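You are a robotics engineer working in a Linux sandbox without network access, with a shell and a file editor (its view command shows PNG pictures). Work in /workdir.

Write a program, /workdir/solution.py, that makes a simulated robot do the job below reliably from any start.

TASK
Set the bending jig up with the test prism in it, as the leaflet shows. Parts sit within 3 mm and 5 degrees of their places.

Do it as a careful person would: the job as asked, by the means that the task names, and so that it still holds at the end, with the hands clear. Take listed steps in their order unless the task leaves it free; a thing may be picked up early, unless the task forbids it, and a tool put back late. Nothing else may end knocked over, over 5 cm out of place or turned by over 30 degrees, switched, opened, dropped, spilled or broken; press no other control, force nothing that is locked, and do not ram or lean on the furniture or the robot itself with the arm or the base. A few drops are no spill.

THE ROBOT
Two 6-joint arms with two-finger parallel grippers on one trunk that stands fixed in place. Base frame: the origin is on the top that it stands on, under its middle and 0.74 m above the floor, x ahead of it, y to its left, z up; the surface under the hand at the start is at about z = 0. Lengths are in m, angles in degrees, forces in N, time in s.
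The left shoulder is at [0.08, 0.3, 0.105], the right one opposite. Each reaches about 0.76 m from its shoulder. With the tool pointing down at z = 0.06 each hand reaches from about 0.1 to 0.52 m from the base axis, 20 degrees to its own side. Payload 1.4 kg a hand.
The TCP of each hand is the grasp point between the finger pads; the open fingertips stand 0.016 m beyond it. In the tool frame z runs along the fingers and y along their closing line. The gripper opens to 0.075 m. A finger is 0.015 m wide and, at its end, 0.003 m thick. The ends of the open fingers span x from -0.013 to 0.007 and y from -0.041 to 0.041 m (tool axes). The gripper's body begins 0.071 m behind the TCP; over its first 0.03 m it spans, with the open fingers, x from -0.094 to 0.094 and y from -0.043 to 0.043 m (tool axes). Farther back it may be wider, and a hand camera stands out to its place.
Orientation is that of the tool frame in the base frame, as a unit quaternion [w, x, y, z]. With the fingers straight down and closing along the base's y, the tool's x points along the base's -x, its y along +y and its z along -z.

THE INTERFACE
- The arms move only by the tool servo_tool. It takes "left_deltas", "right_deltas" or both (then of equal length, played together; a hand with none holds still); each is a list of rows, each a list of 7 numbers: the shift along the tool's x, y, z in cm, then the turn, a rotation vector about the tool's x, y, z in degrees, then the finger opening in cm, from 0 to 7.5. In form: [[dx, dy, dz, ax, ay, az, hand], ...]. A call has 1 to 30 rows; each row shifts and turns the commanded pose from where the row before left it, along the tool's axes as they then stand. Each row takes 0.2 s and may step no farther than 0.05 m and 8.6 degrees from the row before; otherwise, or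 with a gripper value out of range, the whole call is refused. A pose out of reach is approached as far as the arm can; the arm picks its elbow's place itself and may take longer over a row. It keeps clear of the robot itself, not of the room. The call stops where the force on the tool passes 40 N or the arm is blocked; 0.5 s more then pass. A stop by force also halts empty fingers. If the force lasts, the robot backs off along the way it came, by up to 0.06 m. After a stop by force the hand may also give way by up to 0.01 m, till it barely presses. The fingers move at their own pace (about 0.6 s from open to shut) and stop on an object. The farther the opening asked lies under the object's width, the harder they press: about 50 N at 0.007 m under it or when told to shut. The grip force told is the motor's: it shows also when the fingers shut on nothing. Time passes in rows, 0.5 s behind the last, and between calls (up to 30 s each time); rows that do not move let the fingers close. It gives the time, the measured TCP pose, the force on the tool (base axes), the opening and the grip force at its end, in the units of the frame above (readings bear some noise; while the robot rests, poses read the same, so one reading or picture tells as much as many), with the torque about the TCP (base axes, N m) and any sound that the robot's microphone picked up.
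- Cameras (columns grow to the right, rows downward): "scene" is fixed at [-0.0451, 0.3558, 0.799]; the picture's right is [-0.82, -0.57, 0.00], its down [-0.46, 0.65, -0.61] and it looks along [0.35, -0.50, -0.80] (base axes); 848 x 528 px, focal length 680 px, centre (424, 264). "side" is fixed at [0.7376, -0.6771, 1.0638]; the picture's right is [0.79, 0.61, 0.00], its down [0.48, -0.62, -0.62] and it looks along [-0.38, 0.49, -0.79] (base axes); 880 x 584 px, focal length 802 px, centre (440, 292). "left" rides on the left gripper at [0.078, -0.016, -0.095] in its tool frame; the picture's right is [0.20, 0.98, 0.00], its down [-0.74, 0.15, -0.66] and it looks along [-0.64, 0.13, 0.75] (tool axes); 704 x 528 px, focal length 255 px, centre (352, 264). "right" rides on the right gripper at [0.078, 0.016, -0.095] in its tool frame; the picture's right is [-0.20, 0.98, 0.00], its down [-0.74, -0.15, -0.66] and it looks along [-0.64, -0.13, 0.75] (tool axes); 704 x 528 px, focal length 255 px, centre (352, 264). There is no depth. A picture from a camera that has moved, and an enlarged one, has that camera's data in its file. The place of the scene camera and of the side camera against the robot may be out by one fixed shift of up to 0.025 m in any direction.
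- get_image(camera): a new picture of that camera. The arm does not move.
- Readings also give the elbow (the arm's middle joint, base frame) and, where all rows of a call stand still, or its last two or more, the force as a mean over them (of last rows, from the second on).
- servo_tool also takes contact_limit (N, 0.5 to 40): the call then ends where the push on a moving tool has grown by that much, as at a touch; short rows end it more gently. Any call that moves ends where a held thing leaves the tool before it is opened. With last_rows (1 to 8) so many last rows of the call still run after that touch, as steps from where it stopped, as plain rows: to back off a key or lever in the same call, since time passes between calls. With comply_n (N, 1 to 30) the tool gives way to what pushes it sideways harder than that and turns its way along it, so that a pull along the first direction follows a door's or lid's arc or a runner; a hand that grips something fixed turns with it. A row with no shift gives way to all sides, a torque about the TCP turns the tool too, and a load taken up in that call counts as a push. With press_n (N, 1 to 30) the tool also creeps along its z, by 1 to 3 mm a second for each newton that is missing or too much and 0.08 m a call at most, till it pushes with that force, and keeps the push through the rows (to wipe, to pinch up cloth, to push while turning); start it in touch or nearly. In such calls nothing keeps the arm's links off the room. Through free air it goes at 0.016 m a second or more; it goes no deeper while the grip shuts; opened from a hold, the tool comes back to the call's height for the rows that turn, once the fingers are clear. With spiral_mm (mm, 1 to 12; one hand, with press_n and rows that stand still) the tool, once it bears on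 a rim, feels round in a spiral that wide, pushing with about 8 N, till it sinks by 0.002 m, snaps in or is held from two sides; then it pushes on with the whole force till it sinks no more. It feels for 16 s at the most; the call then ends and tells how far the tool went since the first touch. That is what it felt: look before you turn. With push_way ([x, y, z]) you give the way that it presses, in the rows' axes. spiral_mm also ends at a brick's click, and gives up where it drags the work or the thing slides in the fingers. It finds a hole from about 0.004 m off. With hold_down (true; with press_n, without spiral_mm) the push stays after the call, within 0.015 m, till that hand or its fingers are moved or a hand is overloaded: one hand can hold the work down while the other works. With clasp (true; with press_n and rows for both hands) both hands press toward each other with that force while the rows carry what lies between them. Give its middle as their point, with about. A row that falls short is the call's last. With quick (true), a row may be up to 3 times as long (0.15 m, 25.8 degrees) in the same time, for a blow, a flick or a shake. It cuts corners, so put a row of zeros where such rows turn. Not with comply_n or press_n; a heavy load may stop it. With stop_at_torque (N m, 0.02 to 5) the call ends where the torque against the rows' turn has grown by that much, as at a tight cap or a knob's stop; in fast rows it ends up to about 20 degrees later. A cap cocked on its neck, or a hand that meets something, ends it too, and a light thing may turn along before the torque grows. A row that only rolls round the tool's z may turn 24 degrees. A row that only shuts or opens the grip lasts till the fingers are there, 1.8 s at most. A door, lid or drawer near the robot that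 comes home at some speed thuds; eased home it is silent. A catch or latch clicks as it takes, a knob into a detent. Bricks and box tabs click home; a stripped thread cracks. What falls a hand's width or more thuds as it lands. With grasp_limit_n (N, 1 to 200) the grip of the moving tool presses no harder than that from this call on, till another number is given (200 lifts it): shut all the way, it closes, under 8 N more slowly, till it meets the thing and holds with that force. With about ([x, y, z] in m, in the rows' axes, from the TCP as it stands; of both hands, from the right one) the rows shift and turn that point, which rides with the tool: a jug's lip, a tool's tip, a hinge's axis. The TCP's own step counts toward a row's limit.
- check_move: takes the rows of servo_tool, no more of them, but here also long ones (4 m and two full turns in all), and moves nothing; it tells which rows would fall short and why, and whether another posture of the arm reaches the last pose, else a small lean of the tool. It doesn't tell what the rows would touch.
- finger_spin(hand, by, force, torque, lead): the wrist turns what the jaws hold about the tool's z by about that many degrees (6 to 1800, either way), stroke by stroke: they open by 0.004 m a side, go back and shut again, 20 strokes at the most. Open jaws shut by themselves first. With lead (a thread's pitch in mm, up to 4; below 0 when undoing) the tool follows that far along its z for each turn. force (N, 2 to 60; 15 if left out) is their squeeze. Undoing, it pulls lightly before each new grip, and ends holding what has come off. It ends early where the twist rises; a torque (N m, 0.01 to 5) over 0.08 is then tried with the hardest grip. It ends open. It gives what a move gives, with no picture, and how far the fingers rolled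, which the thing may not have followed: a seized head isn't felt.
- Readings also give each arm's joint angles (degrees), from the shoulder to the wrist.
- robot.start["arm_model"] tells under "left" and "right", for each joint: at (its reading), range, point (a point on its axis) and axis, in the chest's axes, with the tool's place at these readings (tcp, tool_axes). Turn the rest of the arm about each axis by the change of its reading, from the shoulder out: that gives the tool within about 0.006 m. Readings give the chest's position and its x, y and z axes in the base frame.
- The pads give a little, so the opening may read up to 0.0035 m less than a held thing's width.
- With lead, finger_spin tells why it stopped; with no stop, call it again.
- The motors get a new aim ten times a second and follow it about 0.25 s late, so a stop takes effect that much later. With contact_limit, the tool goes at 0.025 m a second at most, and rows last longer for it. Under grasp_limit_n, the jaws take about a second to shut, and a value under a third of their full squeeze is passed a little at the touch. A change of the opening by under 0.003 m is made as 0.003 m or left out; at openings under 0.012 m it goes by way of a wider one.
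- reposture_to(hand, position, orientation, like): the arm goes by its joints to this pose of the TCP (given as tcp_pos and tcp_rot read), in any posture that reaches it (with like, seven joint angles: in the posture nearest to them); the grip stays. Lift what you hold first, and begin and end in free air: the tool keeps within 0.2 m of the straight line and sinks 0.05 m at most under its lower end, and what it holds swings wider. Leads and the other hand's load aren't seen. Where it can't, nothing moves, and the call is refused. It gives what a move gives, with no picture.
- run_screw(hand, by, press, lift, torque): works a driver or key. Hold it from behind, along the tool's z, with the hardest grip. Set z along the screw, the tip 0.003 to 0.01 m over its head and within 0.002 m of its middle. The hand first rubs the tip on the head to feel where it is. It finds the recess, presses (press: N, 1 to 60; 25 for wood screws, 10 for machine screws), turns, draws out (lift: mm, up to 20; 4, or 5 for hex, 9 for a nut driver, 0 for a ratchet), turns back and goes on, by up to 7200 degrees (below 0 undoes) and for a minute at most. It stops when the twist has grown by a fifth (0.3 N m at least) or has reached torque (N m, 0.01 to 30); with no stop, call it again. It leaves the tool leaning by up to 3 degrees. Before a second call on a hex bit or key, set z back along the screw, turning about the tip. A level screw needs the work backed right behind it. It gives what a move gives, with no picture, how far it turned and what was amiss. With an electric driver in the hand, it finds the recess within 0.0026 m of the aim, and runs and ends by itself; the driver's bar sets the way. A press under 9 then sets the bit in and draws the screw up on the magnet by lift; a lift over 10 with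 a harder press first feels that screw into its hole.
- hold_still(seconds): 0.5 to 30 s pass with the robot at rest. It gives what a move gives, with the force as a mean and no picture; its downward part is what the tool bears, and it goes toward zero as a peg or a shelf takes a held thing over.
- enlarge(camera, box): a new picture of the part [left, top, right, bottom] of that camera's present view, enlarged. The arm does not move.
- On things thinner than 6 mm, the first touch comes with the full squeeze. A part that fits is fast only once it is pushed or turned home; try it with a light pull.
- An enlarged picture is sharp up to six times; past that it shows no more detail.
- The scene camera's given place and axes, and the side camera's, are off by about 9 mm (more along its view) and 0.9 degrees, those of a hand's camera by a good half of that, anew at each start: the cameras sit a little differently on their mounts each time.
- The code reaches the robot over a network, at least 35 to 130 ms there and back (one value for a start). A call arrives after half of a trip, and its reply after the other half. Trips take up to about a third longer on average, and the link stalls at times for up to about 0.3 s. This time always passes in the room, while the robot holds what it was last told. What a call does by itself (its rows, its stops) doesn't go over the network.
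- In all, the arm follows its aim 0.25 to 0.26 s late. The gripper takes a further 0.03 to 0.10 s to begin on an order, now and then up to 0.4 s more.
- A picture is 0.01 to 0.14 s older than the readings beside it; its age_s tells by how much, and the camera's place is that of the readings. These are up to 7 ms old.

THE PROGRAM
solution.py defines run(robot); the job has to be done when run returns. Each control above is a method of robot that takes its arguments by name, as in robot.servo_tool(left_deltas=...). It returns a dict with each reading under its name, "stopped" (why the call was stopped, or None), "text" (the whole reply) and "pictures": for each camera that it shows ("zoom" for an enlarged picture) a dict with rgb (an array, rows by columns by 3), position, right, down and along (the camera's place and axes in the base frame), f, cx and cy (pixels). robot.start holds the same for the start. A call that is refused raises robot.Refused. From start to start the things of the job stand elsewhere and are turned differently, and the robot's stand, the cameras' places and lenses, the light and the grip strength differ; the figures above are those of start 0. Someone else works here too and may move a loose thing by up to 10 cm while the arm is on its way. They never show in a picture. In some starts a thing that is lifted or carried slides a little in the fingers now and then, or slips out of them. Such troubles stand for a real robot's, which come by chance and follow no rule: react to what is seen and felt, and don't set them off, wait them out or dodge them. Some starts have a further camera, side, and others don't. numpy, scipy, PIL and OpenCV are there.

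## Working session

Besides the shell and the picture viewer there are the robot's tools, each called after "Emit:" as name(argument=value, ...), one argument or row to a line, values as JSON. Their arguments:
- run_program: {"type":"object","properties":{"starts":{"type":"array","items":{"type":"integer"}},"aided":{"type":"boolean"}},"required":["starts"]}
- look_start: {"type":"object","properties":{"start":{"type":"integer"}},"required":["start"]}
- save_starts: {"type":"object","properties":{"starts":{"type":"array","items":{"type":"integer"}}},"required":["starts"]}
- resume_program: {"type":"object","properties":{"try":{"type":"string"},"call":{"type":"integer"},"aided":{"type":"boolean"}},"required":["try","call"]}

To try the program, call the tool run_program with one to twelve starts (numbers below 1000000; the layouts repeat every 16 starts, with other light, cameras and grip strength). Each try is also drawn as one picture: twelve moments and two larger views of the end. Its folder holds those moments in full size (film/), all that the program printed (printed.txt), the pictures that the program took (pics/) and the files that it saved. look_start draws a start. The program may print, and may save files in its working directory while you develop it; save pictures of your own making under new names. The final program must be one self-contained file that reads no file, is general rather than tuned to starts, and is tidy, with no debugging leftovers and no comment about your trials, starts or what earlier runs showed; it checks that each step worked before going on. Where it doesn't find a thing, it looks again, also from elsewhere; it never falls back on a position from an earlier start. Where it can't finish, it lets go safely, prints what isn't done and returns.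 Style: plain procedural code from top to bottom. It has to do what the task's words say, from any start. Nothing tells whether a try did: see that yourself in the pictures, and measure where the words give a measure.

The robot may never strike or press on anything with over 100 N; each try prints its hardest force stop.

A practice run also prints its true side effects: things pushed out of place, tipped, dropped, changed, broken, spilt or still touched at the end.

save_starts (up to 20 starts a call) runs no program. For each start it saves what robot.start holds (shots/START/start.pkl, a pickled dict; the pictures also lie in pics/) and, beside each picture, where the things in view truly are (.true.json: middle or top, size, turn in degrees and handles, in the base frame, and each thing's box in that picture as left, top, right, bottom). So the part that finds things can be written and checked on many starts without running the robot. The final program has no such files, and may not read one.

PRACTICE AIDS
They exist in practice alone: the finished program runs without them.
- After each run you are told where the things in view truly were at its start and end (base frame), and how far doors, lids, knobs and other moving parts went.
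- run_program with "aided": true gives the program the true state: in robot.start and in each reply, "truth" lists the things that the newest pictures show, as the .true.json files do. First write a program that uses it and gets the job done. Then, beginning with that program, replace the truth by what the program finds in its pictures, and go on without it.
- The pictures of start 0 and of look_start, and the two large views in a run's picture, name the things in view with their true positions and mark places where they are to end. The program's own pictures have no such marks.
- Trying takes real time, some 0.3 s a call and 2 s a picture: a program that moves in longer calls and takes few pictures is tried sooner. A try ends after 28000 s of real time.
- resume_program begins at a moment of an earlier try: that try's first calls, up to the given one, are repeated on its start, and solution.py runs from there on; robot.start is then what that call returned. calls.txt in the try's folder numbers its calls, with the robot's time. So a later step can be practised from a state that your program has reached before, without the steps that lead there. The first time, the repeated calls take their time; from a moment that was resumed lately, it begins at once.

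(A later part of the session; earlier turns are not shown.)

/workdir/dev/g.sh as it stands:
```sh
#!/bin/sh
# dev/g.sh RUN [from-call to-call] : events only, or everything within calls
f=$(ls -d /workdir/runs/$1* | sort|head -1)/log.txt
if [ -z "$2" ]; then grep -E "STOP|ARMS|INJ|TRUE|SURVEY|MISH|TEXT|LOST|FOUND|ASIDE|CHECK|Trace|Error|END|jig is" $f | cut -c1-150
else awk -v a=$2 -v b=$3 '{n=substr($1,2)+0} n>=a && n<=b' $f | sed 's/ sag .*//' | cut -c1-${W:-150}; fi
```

```bash
cd /workdir; W=150 dev/g.sh 026_start8 205 250 | grep -vE "fit|rss|cand"; for f in runs/02[346]_*/log.txt; do echo -n "$(dirname $f | cut -c6-) "; grep -E "SEAT crosshead|CHECK crosshead|SEAT pad|CHECK xh" $f | awk '/SEAT crosshead/{a=b; b=$0} /CHECK crosshead/{c=$0} /SEAT pad/{d=e;e=$0} /CHECK xh/{g=$0} END{print a "|" b "|" c "|" d "|" e "|" g}' | sed -E 's/\[[0-9]+ [0-9]+s\] +(SEAT|CHECK) [a-z]+ //g; s/\] \[[^]]*\]\|/]|/g; s/  +/ /g'; done
```

```text
[205 463s]   swing r z=164 err [-2.  -2.2 -0.9] 0.7 F [ 1.  1. -0.] w=31.8
[206 463s]   SEAT crosshead [-0.7 -4.  59.8] [-0.7 -0.  -0.2]
[207 468s]   swing r z=157 err [ 0.  -0.9 -6.6] 0.8 F [-11. -11.  -8.] w=31.8
[208 470s]   swing r z=157 err [ 0.4 -0.8 -0.5] 0.2 F [-4. -4. -3.] w=31.8
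[209 472s]   swing r z=157 err [-0.5  0.1  1.9] 0.4 F [-1. -0. -1.] w=31.8
[210 472s]   SEAT crosshead [-0.6 -0.1 54.9] [0.3 0.2 0.3]
[211 476s]   shift r z=150 err [-0.4  0.3  0.9] 0.1 F [9. 9. 2.] w=31.8
[212 477s]   shift r z=142 err [-0.4  0.1 -1. ] 0.5 F [11. 10.  2.] w=31.8
[213 479s]   shift r z=133 err [-0.2  0.5 -3.5] 0.8 F [ 5.  4. -1.] w=31.8
[214 480s]   shift r z=119 err [-0.3  1.1 -5. ] 0.7 F [ 7.  5. -1.] w=31.8
[215 482s]   shift r z=107 err [ 0.5  2.  -1. ] 0.3 F [8. 7. 2.] w=31.8
[216 483s]   shift r z=103 err [0.4 1.8 2.2] 0.3 F [6. 6. 1.] w=31.8
[217 484s]   shift r z=100 err [0.4 1.9 5.3] 0.3 F [5. 5. 2.] w=31.8
[218 485s]   shift r z=97 err [0.4 2.  7.6] 0.3 F [8. 7. 3.] w=31.8
[219 485s]   SEAT crosshead [-0.3  2.4 -0.2] [-0.  -0.1  0.2]
[220 488s]   fingers right 43 42.8 0.2
[221 490s]   shift r z=132 err [ 7.   8.9 14.7] 3.6 F [ 0.  0. -3.] w=42.8
[222 490s] CHECK crosshead [-1.1  2.1  1.9] 0.5
[222 490s] PLAN crosshead ('right', 2.96, [45, 42, 56, 41, -9, -10], [45, 42, 56, 42, -9, -10], [12.0, 0.0, 25.0], 56)
[223 494s]   swing r z=155 err [0.3 0.6 9.1] 1.3 F [-8. -8. -4.] w=55.8
[224 494s] CHECK crosshead [-1.3  1.4  1.3] 0.4
[224 494s] PLAN pad ('left', 0.5, [-2, 54, 49, 59, 0, 1], [-24, 29, 66, 68, -1, -2], [4.0, 0.0, 23.0], 58)
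[227 510s]   swing r z=242 err [-0.3  1.6  0.2] 0.2 F [-1.  2. -1.] w=55.8
[229 521s]   swing l z=59 err [ 1.9 -2.3  1.5] 0.7 F [-2. -0.  1.] w=57.8
[231 523s]   swing l z=49 err [1.2 0.5 1.2] 0.3 F [-1. -1.  1.] w=57.8
[232 526s]   swing l z=49 err [ 0.  -0.6  0.3] 0.2 F [-10.  -0.  -1.] w=57.8
[233 527s]   shift l z=24 err [1.  0.1 2.3] 0.0 F [15. -0.  2.] w=57.8
[235 529s]   shift l z=21 err [0.1 0.5 1. ] 0.2 F [ 6. -0.  1.] w=57.8
[236 530s]   fingers left 0 32.5 57.7
[237 532s]   shift l z=53 err [-2.   0.6 -6.6] 1.0 F [-13.   1.  -4.] w=32.5
[238 532s] PLAN pad ('left', 0.25, [-24, 29, 66, 68, -1, -2], [5.0, -0.0, 22.0], 0)
[239 539s]   swing l z=167 err [-1.4 -0.   1.5] 0.5 F [ 3. -2.  3.] w=32.5
[240 539s]   SEAT pad [-2.   1.9 35.5] [ 0.3 -0.9  0.3]
[241 543s]   swing l z=147 err [ 1.2  0.3 -0.4] 0.1 F [-6.  2. -3.] w=32.5
[242 545s]   swing l z=147 err [-0.9 -0.3 -0.4] 0.2 F [-0. -2.  0.] w=32.5
[243 547s]   swing l z=147 err [-0.4  0.1 -0.3] 0.3 F [ 1. -1.  1.] w=32.5
[244 547s]   SEAT pad [ 0.3  0.1 13.6] [-0.1  0.2 -0.2]
[245 550s]   shift l z=140 err [ 0.3 -0.2  1.2] 0.3 F [10. -5.  4.] w=32.5
[246 551s]   shift l z=134 err [ 0.   0.2 -0.4] 0.4 F [ 0. -2.  0.] w=32.5
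[247 551s]   SEAT pad [0.4 0.  1. ] [-0.2  0.4 -0.3]
[248 554s]   fingers left 46 45.5 0.0
[249 556s]   shift l z=160 err [ 3.  -1.   3.2] 1.0 F [-7.  3. -5.] w=45.5
[250 556s] CHECK xh [ 0.6  3.2 -0.1] [-0.3  2.7 -0.8]
[250 556s] CHECK pad [ 0.4 -0.7  0.7] 0.6
023_start140 [-0.3 -0.1 52.7]|[0.2 0.7 0.4]|[0. 0.8 0.4] 0.2|[ 1. -0.3 15.9]|[-0.1 -0.2 0.9]|[-0.1 0.4 0.1] [-0. -0. -0.5]
023_start141 [ 0.1 0.6 53.3]|[-0.2 -0.1 0.1]|[-0.3 -0.2 -0.1] 0.2|[-0.2 0.1 14.3]|[ 0.3 -0.3 0.9]|[0.7 0.6 0.2] [ 0. 0.5 -0.1]
023_start142 [-0.3 0.6 52.7]|[ 0.3 -0.2 0.8]|[-0.4 0.9 0.1] 0.4|[ 0.2 0.3 14.2]|[1.2 0.4 0.3]|[ 0.4 -1.1 0.3] [-0.2 0.8 0.7]
023_start143 [-0.3 -0.8 53.3]|[0.7 0.1 0.2]|[0.9 0.5 1.2] 0.3|[-0.3 -0.3 13.7]|[-0.3 -0.5 1.3]|[ 1.5 -0.4 -0.7] [ 1.2 -0.7 -1.1]
023_start144 [ 0. 0. 53.]|[-0.5 0.6 0.3]|[-0.4 -0.4 -0.4] 0.1|[ 0.3 0.3 13.8]|[ 0.5 -0.1 1. ]|[0.8 1.2 0. ] [ 0.1 0.5 -0.7]
023_start146 [-0.1 0.5 52.8]|[0.5 0.9 0.1]|[0.3 1.3 0.6] 0.2|[ 0.7 -0.6 13.8]|[-0.3 -0. 1. ]|[ 1.5 0.4 -0.1] [ 1. 0.2 -0.8]
023_start148 [ 0.7 -0.4 53.5]|[-0.6 0.4 0.7]|[-0.4 0.2 0. ] 0.2|[ 0.6 0.3 14.5]|[ 0.4 -0.1 0.4]|[-1.3 0.7 0.9] [-1. -0.1 0.8]
023_start152 |||||
024_start145 [ 0.9 0.2 53.7]|[1.2 0. 0.1]|[ 0.8 0.1 -0. ] 0.3|[-0.4 0.3 16.9]|[-0.5 -0.3 0.9]|[0.8 0. 0.2] [ 1. -0.6 -0.4]
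024_start147 [ 0. -0.1 54.7]|[-0.5 -0.6 -0.4]|[-0.5 -0.8 -0.5] 0.3|[-0.2 0.1 14.5]|[ 0.5 -0.1 1. ]|[0.7 0.2 0.3] [ 0. -0.3 -0.6]
024_start149 [ 0. 0.5 51.3]|[ 1.1 0.1 -0. ]|[ 0.7 0.3 -0.1] 0.3|[-0.1 0.5 15.1]|[0.2 0.7 0.8]|[ 2. -0.7 0.1] [ 1.1 -0.3 -0.3]
024_start150 [-0.1 0. 52.3]|[0.4 0.2 0.1]|[0.3 0.6 0.4] 0.4|[-0.9 0.5 13.3]|[-0.3 0.7 0.8]|[ 1.2 -0.3 0.5] [0.3 0.3 0.4]
024_start151 [-0.4 0.4 55.6]|[ 1. -0.5 0.2]|[ 0.7 -0.4 0.2] 0.2|[-0.1 0.1 13.3]|[0.5 0.6 0.5]|[ 1.7 -1.2 0.7] [ 1.3 -0.4 0.6]
024_start153 [ 0.1 0.3 54. ]|[ 1.8 0.5 -0. ]|[0.5 1.7 1.9] 1.6|[-0.8 0.1 15.2]|[-0.2 0.5 1.1]|[ 2.4 -1.2 2.1] [ 1.1 -0.2 1.5]
024_start154 [ 0.1 -0.1 52.2]|[-0. -0.1 -0. ]|[-0.1 -0.2 -0.1] 0.1|[ 0.1 0.5 16.9]|[-0.1 -0.1 1.1]|[0.8 0.7 1.2] [-0.1 1.5 0.4]
024_start155 [-0.3 -0. 50.5]|[-0.4 1. -0. ]|[-0.2 0.9 -0.2] 0.1|[-0.4 0.5 14.6]|[-0.3 -0.4 0.9]|[-0.2 1.2 -0.3] [ 0. 0.6 -0.8]
024_start164 [-0. 0.2 53.2]|[ 0.7 -0.2 0.3]|[ 0.6 0. -0.1] 0.0|[ 0.2 -0.4 12.6]|[0.7 0.1 0.3]|[ 1.5 -0.8 0.2] [1.4 0.4 0.4]
024_start168 |||||
026_start0 [-0.2 0.3 53.4]|[-0.2 -0.1 0.6]|[ 0.1 -0.7 -1.1] 0.1|[-0.3 0.2 16.6]|[0.3 0.2 0.9]|[ 1.1 0.2 -0.1] [ 0.5 -0.3 -0.8]
026_start1 [-0.3 0.9 53. ]|[ 0.4 -0.3 0.1]|[ 0.2 -0.2 0.4] 0.1|[-0.2 -0.4 14.6]|[-0.5 0.1 1. ]|[ 1.6 0.2 -0.4] [ 0.6 -0.4 -1. ]
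026_start10 [-0.2 0.3 54.5]|[ 0.4 -0.3 0.2]|[0.6 0.5 0.6] 0.2|[-0.5 0.6 16.5]|[-0.1 0.4 1.2]|[ 1.7 -0.4 1.1] [0.8 0.1 0.5]
026_start13 [-0.2 0.5 54.2]|[-0.4 -0.3 0.1]|[-0.4 -0.4 -0.2] 0.1|[-0.4 0.3 13. ]|[-0.3 0.1 0.7]|[-0.6 -0.3 -0. ] [-0.6 0.2 -0.2]
026_start2 [ 0. 0.3 51.9]|[0.5 0.8 0.1]|[0.2 1.3 0.2] 0.1|[ 0.4 0.1 15.3]|[-0.3 -0.3 1. ]|[ 1.1 0.2 -0.4] [ 0.3 0.3 -0.7]
026_start3 [ 0.3 -0.8 51.8]|[-0.9 0.3 -0.2]|[-1.4 0. 0.1] 0.2|[-0.1 1.1 15.7]|[ 0.6 -0. 1. ]|[0.4 1.5 0. ] [-0.5 0.7 -0.4]
026_start4 [ 0.4 -0. 53.4]|[ 0.6 -0.6 -0.1]|[ 0.5 -0.3 -0.3] 0.1|[ 1. 0.3 14.1]|[ 0.7 -0. 0.4]|[ 1. -1.4 0. ] [ 1.1 -0.1 0. ]
026_start5 [ 0.1 0.8 52.2]|[1. 0.3 0.3]|[0.7 0.6 0.6] 0.3|[-0.1 0.3 10.9]|[-0.1 0.5 0.7]|[ 1.6 -0.2 0.8] [0.8 0.5 0.6]
026_start7 [-0.3 0.4 52.1]|[0.3 0.5 0.3]|[ 0.1 0.4 -0. ] 0.1|[ 0.4 -0.1 15.1]|[0.1 0.2 1.5]|[0.6 0.2 0.4] [0.4 0.6 0.3]
026_start8 [-0.6 -0.1 54.9]|[-0.3 2.4 -0.2]|[-1.3 1.4 1.3] 0.4|[ 0.3 0.1 13.6]|[0.4 0. 1. ]|[ 0.6 3.2 -0.1] [-0.3 2.7 -0.8]
```

```bash
cd /workdir; for r in 024_start153 024_start149 024_start145 024_start151 026_start5; do echo == $r; n=$(grep -n "SEAT crosshead" runs/$r/log.txt | tail -2 | cut -d: -f1 | tr '\n' ','); sed -n "${n%,}p" runs/$r/log.txt | grep -vE "fit|rss" | sed 's/ w=.*//' | cut -c11-; done
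```

```text
== 024_start153
   SEAT crosshead [ 0.1  0.3 54. ] [0.1 0.1 0.1]
   shift l z=153 err [1.  0.  3.1] 0.2 F [ 5. -4.  1.]
   shift l z=145 err [1.  0.2 0.3] 0.2 F [ 4. -4. -0.]
   shift l z=137 err [ 1.3 -0.2  0.2] 0.3 F [ 2. -2. -0.]
   shift l z=127 err [ 0.9  0.2 -0.1] 0.2 F [ 5. -3. -0.]
   shift l z=117 err [0.8 0.  1. ] 0.3 F [ 5. -3. -0.]
   shift l z=109 err [ 0.6  0.3 -0.1] 0.3 F [ 0.  0. -3.]
   shift l z=106 err [0.5 0.3 3. ] 0.3 F [ 6. -5.  3.]
   shift l z=103 err [0.3 0.1 5.9] 0.4 F [ 6. -6.  4.]
   shift l z=100 err [-0.1  0.2  8.4] 0.6 F [ 5. -4.  2.]
   cand #58 left base [(0.46, [325, -77, 0])]
   SEAT crosshead [ 1.8  0.5 -0. ] [-0.4  0.2 -0.2]
== 024_start149
   SEAT crosshead [ 0.   0.5 51.3] [0.1 0.  0.1]
   shift l z=152 err [ 0.4  0.8 -0.8] 0.6 F [-1.  1. -4.]
   shift l z=143 err [ 0.8  0.1 -2.1] 0.8 F [ 1. -5. -0.]
   shift l z=132 err [ 0.7  0.1 -4.1] 1.2 F [ 2. -6. -1.]
   shift l z=118 err [ 0.9 -0.2 -2.5] 0.7 F [ 1. -5. -0.]
   shift l z=110 err [ 0.9 -0.1 -0.1] 0.5 F [ 4. -7.  2.]
   SEAT crosshead [ 1.1  0.1 -0. ] [ 0.8  0.4 -0.1]
== 024_start145
   SEAT crosshead [ 0.9  0.2 53.7] [-0.1  0.3  0. ]
   shift l z=153 err [ 1.   0.5 -1. ] 0.5 F [ 0. -2. -3.]
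   shift l z=144 err [ 0.4  1.2 -1.1] 0.6 F [ 4. -4.  0.]
   shift l z=134 err [ 0.1  1.4 -1.4] 0.5 F [ 6. -7. -1.]
   shift l z=124 err [ 0.2  1.4 -0. ] 0.4 F [ 4. -6. -1.]
   shift l z=115 err [ 0.5  1.  -0.7] 0.3 F [ 5. -6. -1.]
   shift l z=107 err [1.  0.5 1.9] 0.2 F [ 4. -4. -1.]
   SEAT crosshead [1.2 0.  0.1] [0.3 0.5 0. ]
== 024_start151
   SEAT crosshead [-0.4  0.4 55.6] [-0.3 -0.3  0. ]
   shift l z=155 err [-0.3 -0.6  1.1] 0.3 F [ 0. -2.  0.]
   shift l z=146 err [-0.   0.3 -0.7] 0.2 F [-1. -2. -1.]
   shift l z=136 err [0.  0.1 1.2] 0.2 F [-1. -1. -1.]
   shift l z=128 err [ 0.1 -0.2  1.1] 0.2 F [ 2. -3.  1.]
   shift l z=120 err [ 0.4 -0.   0.3] 0.3 F [-2. -1. -1.]
   shift l z=112 err [0.3 0.3 0.2] 0.3 F [-1. -1. -1.]
   shift l z=107 err [0.3 0.1 1.4] 0.3 F [-0. -2. -0.]
   SEAT crosshead [ 1.  -0.5  0.2] [0.7 0.1 0.1]
== 026_start5
   SEAT crosshead [ 0.1  0.8 52.2] [0.4 0.1 0.1]
   shift l z=155 err [ 0.5  0.1 -2.6] 0.6 F [ 2. -7.  0.]
   shift l z=144 err [ 0.9 -0.5 -1.6] 0.6 F [ 2. -7. -0.]
   shift l z=134 err [ 0.7 -0.1 -2.1] 0.8 F [ 2. -6. -0.]
   shift l z=121 err [ 0.8  0.1 -1.7] 0.3 F [ 0. -1. -3.]
   shift l z=111 err [0.9 0.2 0.9] 0.3 F [ 2. -6.  1.]
   SEAT crosshead [1.  0.3 0.3] [ 0.5  0.3 -0.1]
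```

```bash
cd /workdir; wc -l src/*.py; cat build.sh; cat src/8_job.py
```

```text
  134 src/1_geometry.py
  235 src/2_models.py
  264 src/3_fit.py
  145 src/4_belief.py
  119 src/5_arm.py
  256 src/6_look.py
  290 src/7_plan.py
  421 src/8_job.py
 1864 total
#!/bin/sh
cd /workdir; cat src/*.py > solution.py; [ "$1" = final ] || cat dev/hooks.py >> solution.py; python3 -c "exec(open('solution.py').read())"; wc -l solution.py
# ---------------------------------------------------------------- finding the things

ON_BOARD = {"roller 1": shifted(20, 0, 21) @ spun(0, 90), "roller 2": shifted(75, 0, 21) @ spun(0, 90),
            "column 1": shifted(-60, 35, 63), "column 2": shifted(-60, -35, 63)}
SEATS = {"roller": [shifted(x, 0, 35) @ spun(0, 90) for x in (50, -50)], "prism": [shifted(0, 0, 60)],
         "column": [shifted(0, y, 73) for y in (58, -58)],
         "crosshead": [shifted(0, 0, 80) @ spun(2, 90)], "pad": [shifted(0, 0, 31)]}
VIEW_POINTS = [np.array([x, y, 0]) for y, x in product((0.13, 0.4, -0.13, -0.4), (0.24, 0.46))]
VIEW_REACH = (0.2, 0.2)
LEDGES = {"board": (8, 19), "base": (18, 32, 48)}
BIG_THINGS, LOOSE_PARTS = ("leaflet", "base", "board"), ("crosshead", "prism", "pad")
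seats = {}


def fixed_cameras():
    return [camera for camera in FIXED_CAMERAS if camera in rig["robot"].start["pictures"]]


def lookouts(near):
    """Pictures from one place after the other, each with the part of the table to search in it."""
    for hand in HANDS:
        if np.linalg.norm(true_tool(hand)[:2, 3] - near[:2]) < 0.1:
            yield shoot(hand), near, NEARBY
    yield view(near), near, NEARBY
    for hand in HANDS:
        park(hand)
    for camera in fixed_cameras():
        yield shoot(camera), TABLE_MIDDLE, TABLE_REACH
    for hand, roll in product(HANDS, (-50, 50)):
        yield view(near, [hand], roll), near, NEARBY
    for point in sorted(VIEW_POINTS, key=lambda point: np.linalg.norm(point - near)):
        yield view(point), point, VIEW_REACH


def places_on(on, name, picture, near):
    """Where a picture may show a part on a support: in its holder or seat, or lying on or against it."""
    places = [local for support, local in homes(name)
              if support == on and np.linalg.norm((pose_of(on) @ local)[:2, 3] - near[:2]) < 0.06]
    for height in LEDGES.get(on, ()):
        entries = candidates(name, picture, turned_rests(name, 2), pose_of(on)[:3, 3] + height * MM * UP, NEARBY)
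        places += [inverse(pose_of(on)) @ camera_pose(picture) @ entry["seen"] for entry in entries[:2] if entry["merit"] > 0.2]
    return places


def seek_on_supports(name, picture, near):
    """Searches a hand's picture for a part on the board or on the jig."""
    best = FOUND, None
    supports = [on for on in ("board", "base") if sight(on, picture, least_share=0.1)]
    for on in supports + ["crosshead"] * (name == "pad" and "base" in supports):
        for local in places_on(on, name, picture, near):
            things[name] = {"on": on, "local": local}
            result = refit(name, picture, (4, 4, 5), (7, 7, 7), 16, 1)
            body = [(model_of(name), pose_of(on) @ result["local"])]
            merit = merit_of(name, picture, result, screens_for(picture, [name]))
            if merit > best[0] and lowest(body) > -4 * MM and clearance(body, obstacles([name])) < 5 * MM:
                best = merit, {"on": on, "local": result["local"]}
            del things[name]
    if best[1]:
        things[name] = best[1]
    return name in things


def find(name):
    """Finds a thing whose place is not known, looking from one place after the other."""
    places = [TABLE_MIDDLE] + [place for place in last_places.get(name, []) if not is_ruled_out(name, place)]
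    near = pose_of(name)[:3, 3] if name in things else places[-1]
    for picture, centre, reach in lookouts(near):
        if picture and (name in ORDER and picture["camera"] in HANDS and seek_on_supports(name, picture, near)
                        or seek(name, picture, turned_rests(name, 4), centre, reach)):
            return
    last_places[name] = [near]
    raise Mishap(f"the {name} can't be found")


def notice(picture, centre, reach):
    """Takes in a picture: the big things once more, and in a part of the table those not yet found."""
    for name in (BIG_THINGS + LOOSE_PARTS) * bool(picture):
        if name not in things:
            seek(name, picture, turned_rests(name), *(BACK_OF_TABLE if name == "leaflet" else (centre, reach)))
        elif name in BIG_THINGS:
            sight(name, picture, least_share=0.3)


def start_up(robot):
    """Lifts the hands off the table's things, finds how their cameras sit, and parks them."""
    rig["robot"] = robot
    start_belief()
    things.clear()
    arms.update({hand: {"opening": WIDE_OPEN, "mount": MOUNTS[hand]} for hand in HANDS})
    take_readings(robot.start)
    for hand in HANDS:
        forget_command(hand)
    for hand in HANDS:
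        swing_through(hand, [lifted(hand, true_tool(hand), rise * MM) for rise in (25, 70)])
        calibrated = calibrate_camera(hand)
        if calibrated:
            notice(shoot(hand), true_tool(hand)[:3, 3], VIEW_REACH)
        park(hand)
        if not calibrated and not calibrate_camera(hand):
            raise Mishap(f"the {hand} camera does not show the fingers")


def survey():
    """Finds all the things, and ties the cameras and both arms together by looks at the base and the board."""
    for camera in fixed_cameras():
        notice(shoot(camera), TABLE_MIDDLE, TABLE_REACH)
    for point in VIEW_POINTS:
        if any(name not in things for name in ("base", "board") + LOOSE_PARTS):
            notice(view(point), point, VIEW_REACH)
    for name, hands, roll in [*product(["base"], (["left"], ["right"]), (-35, 35)), ("board", HANDS, 0)]:
        if name not in things:
            find(name)
        picture = view(pose_of(name)[:3, 3], hands, roll)
        if picture and not sight_or_seek(name, picture):
            find(name)
        elif picture and "leaflet" in things:
            sight("leaflet", picture, least_share=0.3)
        elif picture:
            seek("leaflet", picture, turned_rests("leaflet"), *BACK_OF_TABLE)
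    things.update({name: {"on": "board", "local": local} for name, local in ON_BOARD.items()})


def allot_seats():
    """Gives each part its seat; the first of two twins gets the one farther from the arm beside the board."""
    foot = moved(inverse(pose_of("base")), ROOT["left" if pose_of("board")[1, 3] > 0 else "right"])
    for name in ORDER:
        choice = sorted(SEATS[kind(name)], key=lambda seat: -np.linalg.norm(seat[:3, 3] - foot))
        seats[name] = choice[name.endswith("2")]


# ---------------------------------------------------------------- taking and setting down

def support_of(name):
    return "crosshead" if name == "pad" else "base"


def is_seated(name):
    axis, local, seat = PARTS[kind(name)]["axis"], things[name]["local"], seats[name]
    return (things[name]["on"] == support_of(name) and "seen" in things[name] and gap(seat, local)[0] < 2.7 * MM
            and abs(seat[:3, axis] @ local[:3, axis]) > np.cos(4.5 * DEG))


def homes(name):
    """A part's seat, its holder, and its twin's seat while that is empty, as (support, pose on it) pairs."""
    twins = [other for other in ORDER if other != name and kind(other) == kind(name) and not is_fitted(other)]
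    return ([(support_of(name), seats[name])] + [("board", ON_BOARD[name]) for _ in range(name in ON_BOARD)]
            + [("base", seats[twin]) for twin in twins])


def stations(name):
    """A part's seat, then its other homes from which a hand can bring it there; as (support, pose in the world)."""
    (on, seat), *others = [(on, pose_of(on) @ local) for on, local in homes(name)]
    yield on, seat
    yield from ((on, pose) for on, pose in others if best_hold(name, all_holds(name), pose, seat))


def sight_support(hand, on, picture):
    """Makes sure of where the base, the board or the fitted crosshead is."""
    if things[on]["on"] != "table":
        sight(things[on]["on"], picture)
        if not measure(on, picture):
            raise Mishap(f"the {on} can't be made out")
    elif not sight(on, picture):
        if not sight_or_seek(on, shoot(hand)):
            find(on)
        raise Mishap(f"the {on} was not seen where it had been")


def look_at(hand, name):
    """Measures a part that lies before the hand."""
    on = things[name]["on"]
    corners = moved(pose_of(name), model_of(name)["corners"])
    picture = shoot(hand, np.vstack([corners, box_around(corners.mean(0), 40 * MM if on == "table" else 55 * MM)]))
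    if on == "table":
        seen = sight(name, picture)
    else:
        sight_support(hand, on, picture)
        seen = measure(name, picture)
    if not seen:
        lose(name)
        raise Mishap(f"the {name} is not where it should be")


def in_fingers(hand):
    return abs(arms[hand]["width"] - arms[hand]["grip"] + 1) < 4


def check_hold(hand, name):
    if not in_fingers(hand):
        raise Mishap(f"the {name} is not in the fingers")


def take(name):
    """Grips a part, if possible so that the hand can bring it to one of its stations, and lifts it clear."""
    plan = plan_take(name, (pose for _, pose in stations(name)))
    if not plan:
        lose(name)
        raise Mishap(f"no hand can take the {name} where it seems to lie")
    hand, planned = plan["hand"], plan["take"] @ plan["grasp"]
    grasp, rise = inverse(pose_of(name)) @ planned, height_to_clear(name, pose_of(name), planned)
    slack = min(PARTS[kind(name)]["slack"], (plan["opening"] - plan["width"]) / 2.8) * MM
    tips = MM * np.array([[0, side * max(15, plan["width"] / 2), 12] for side in (1, -1)])

    def tool_by_sight():
        look_at(hand, name)
        distance, angle = gap(pose_of(name) @ grasp, planned)
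        if distance > 20 * MM or angle > 10 * DEG:
            raise Mishap(f"the {name} lies elsewhere than thought")
        return pose_of(name) @ grasp

    tried_poses.setdefault(name, []).append((hand, planned))
    turn_to(hand)
    arms[hand].update(opening=plan["opening"], grip=plan["width"])
    travel(hand, true_tool(hand, lifted(hand, planned, rise + 10 * MM)))
    tool = tool_by_sight()
    if is_seated(name):
        return
    for leeway in (1, 1.15, 1.3):
        line_up(hand, raised(tool, rise), tips, 0.55 * slack)
        shift_height(hand, tool[2, 3] - true_tool(hand)[2, 3] + 0.4 * slack)
        tool = tool_by_sight()
        for _ in range(3):
            if 0.5 * slack < true_tool(hand)[2, 3] - tool[2, 3] and held_up(hand) < 9 * MM:
                shift_height(hand, tool[2, 3] - true_tool(hand)[2, 3])
        if np.abs(moved(inverse(tool) @ true_tool(hand), tips) - tips).max() < leeway * slack:
            break
        shift_height(hand, rise)
    else:
        raise Mishap(f"the fingers don't get to the {name}")
    offset = (inverse(true_tool(hand)) @ tool)[:3, 3] * [1, 0, 1]
    set_fingers(hand, 0)
    things[name] = {"on": hand, "local": frame(offset) @ inverse(plan["grasp"]), "firm": plan["firm"], "tries": 0}
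    check_hold(hand, name)
    last_places[name] = []
    shift_height(hand, height_to_free(name), 8 * MM)
    learn_sag(hand)
    look_at_held(hand, name)


def look_at_held(hand, name, on=None, around=np.zeros((0, 3))):
    """Measures a held part, and in the same picture the support that lies under it, if one is named."""
    check_hold(hand, name)
    corners = moved(pose_of(name), model_of(name)["corners"])
    picture = shoot(hand, np.vstack([corners, corners - SLIDE * UP, around]))
    if on:
        sight_support(hand, on, picture)
    if not (measure_held(name, picture) or measure_held(name, shoot(hand))):
        raise Mishap(f"the {name} can't be made out in the fingers")


def look_at_seat(hand, name, on, seat):
    """The pose of a held part on the support of its seat."""
    look_at_held(hand, name, on, box_around(moved(pose_of(on), seat[:3, 3] * [1, 1, 0] + 35 * MM * UP), 45 * MM))
    return inverse(pose_of(on)) @ pose_of(name)


def lower(hand, name, level, press):
    """Lowers a held part in short steps till it is at this height, or holds the tool so far above its aim."""
    for _ in range(16):
        left = pose_of(name)[2, 3] - level
        if left < 1.2 * MM or held_up(hand) > press:
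            return
        shift_height(hand, -min(left + 1.5 * MM, press + 2.5 * MM - held_up(hand)), 5 * MM)


def let_go(hand, name):
    set_fingers(hand, release_opening(arms[hand]["grip"]))
    shift_height(hand, height_to_clear(name, pose_of(name), true_tool(hand)), 10 * MM)
    learn_sag(hand)
    look_at(hand, name)


def set_in(hand, name, on, seat):
    """Brings a held part over a seat, lines it up by sight, lowers it till it sits, and lets go."""
    part, planned = PARTS[kind(name)], things[name]["local"]
    corners = model_of(name)["corners"]
    corners = corners[moved(seat, corners)[:, 2] < moved(seat, corners)[:, 2].min() + 12 * MM]

    def tool_at(height):
        return raised(pose_of(on) @ seat @ inverse(things[name]["local"]), height)

    tried_poses[name].append((hand, tool_at(0)))
    travel(hand, tool_at(height_to_free(name)))
    for look in range(6):
        miss = moved(look_at_seat(hand, name, on, seat), corners) - moved(seat, corners)
        distance, angle = gap(inverse(things[name]["local"]), inverse(planned))
        if distance > 6 * MM or angle > 6 * DEG:
            raise Mishap(f"the {name} has slid in the fingers")
        if look and np.linalg.norm(miss[:, :2], axis=1).max() < (1.1 + 0.1 * look) * MM:
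            break
        line_up(hand, tool_at((part["entry"] + 5) * MM), moved(things[name]["local"], corners), 0.9 * MM)
    else:
        raise Mishap(f"the {name} can't be lined up with its seat")
    for press, enough in ((part["press"], 2.5), (1.8 * part["press"], part["guided"])):
        lower(hand, name, (pose_of(on) @ seat)[2, 3], press * MM)
        height = (look_at_seat(hand, name, on, seat)[2, 3] - seat[2, 3]) / MM
        if height < enough:
            things[name] = {"on": on, "local": seat}
            let_go(hand, name)
            return
        if held_up(hand) > part["press"] * MM and abs(height - part["entry"]) < 2:
            break
    raise Mishap(f"the {name} does not go home")


def lay_aside(hand, name):
    """Leaves a held part on the table; one that can't stay as it is left there has to be found anew."""
    spot = plan_lay_aside(hand, name, [pose for _, pose in stations(name)])
    travel(hand, raised(spot @ inverse(things[name]["local"]), height_to_free(name)))
    look_at_held(hand, name)
    lower(hand, name, spot[2, 3] - 6 * MM, 7 * MM)
    put_on_table(name, spot, PLACE_DOUBT / 8)
    let_go(hand, name)
    if not any(np.isclose(spot[2, 3], rest[2, 3]) for rest in RESTS[kind(name)]):
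        lose(name)


def set_down(hand, name):
    """Lowers a part that is held in an unknown way till it rests, right where it is, and lets go."""
    if arms[hand]["width"] > 3:
        for _ in range(3):
            lower(hand, name, 0, 4 * MM)
    lose(name)
    set_fingers(hand, release_opening(max(arms[hand]["grip"], round(arms[hand]["width"]))))


def get_clear(name):
    """After a mishap: notes a part that has left its hold, and lifts the hands out of the work."""
    for hand in HANDS:
        if name in held_by(hand) and not in_fingers(hand):
            set_down(hand, name)
        others = obstacles(held_by(hand))
        for height in np.arange(0, 80, 10) * MM:
            bodies = hand_bodies(hand, raised(true_tool(hand, arms[hand]["aim"]), height))
            if clearance(bodies, others) > 10 * MM and lowest(bodies) > 25 * MM:
                break
        if height:
            shift_height(hand, height, 8 * MM)


# ---------------------------------------------------------------- the job

def put(name):
    """Puts a held part in the first station that the hand can reach, or else on the table.

    After three tries at its seat, or from a makeshift hold, it is put elsewhere, to be taken anew.
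    """
    hand, tries = things[name]["on"], things[name]["tries"]
    things[name]["tries"] += 1
    if tries:
        look_at_held(hand, name)
    for on, pose in islice(stations(name), tries // 3, None if things[name]["firm"] else 0):
        plan = plan_put(hand, name, pose)
        if plan:
            set_in(hand, name, on, inverse(pose_of(on)) @ plan["put"])
            return
    lay_aside(hand, name)


def advance(name):
    """Takes the step that the part's state calls for."""
    if name not in things:
        find(name)
    elif is_seated(name):
        things[name]["fitted"] = True
    elif things[name]["on"] in HANDS:
        put(name)
    else:
        take(name)


def persist(name, step, done, patience):
    """Repeats a step of the work on a part till it is done or keeps failing alike; tells whether it is done."""
    mishaps = []
    for _ in range(patience):
        if done(name) or len(mishaps) > 4 and len(set(mishaps[-5:])) == 1:
            break
        try:
            if mishaps:
                get_clear(name)
            step(name)
            mishaps = []
        except Mishap as mishap:
            print(f"Trying again, as {mishap}.")
            mishaps.append(str(mishap))
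    return done(name)


def is_down(name):
    return name not in things or things[name]["on"] not in HANDS


def give_up(name):
    """Puts a held part away, or failing that sets it down right where it is."""
    if not persist(name, put, is_down, 6):
        set_down(things[name]["on"], name)
        get_clear(name)


def go_away(hand):
    try:
        park(hand)
    except Mishap as mishap:
        print(f"The {hand} hand is not parked, as {mishap}.")


def run(robot):
    try:
        start_up(robot)
        survey()
        allot_seats()
        for name in ORDER:
            if not persist(name, advance, is_fitted, 24):
                give_up(name)
                break
    except Mishap as mishap:
        print(f"Stopping, as {mishap}.")
    for hand in HANDS:
        go_away(hand)
    missing = [name for name in ORDER if not is_fitted(name)]
    print("Not fitted: " + ", ".join(missing) + "." if missing else "The jig is set up.")
```

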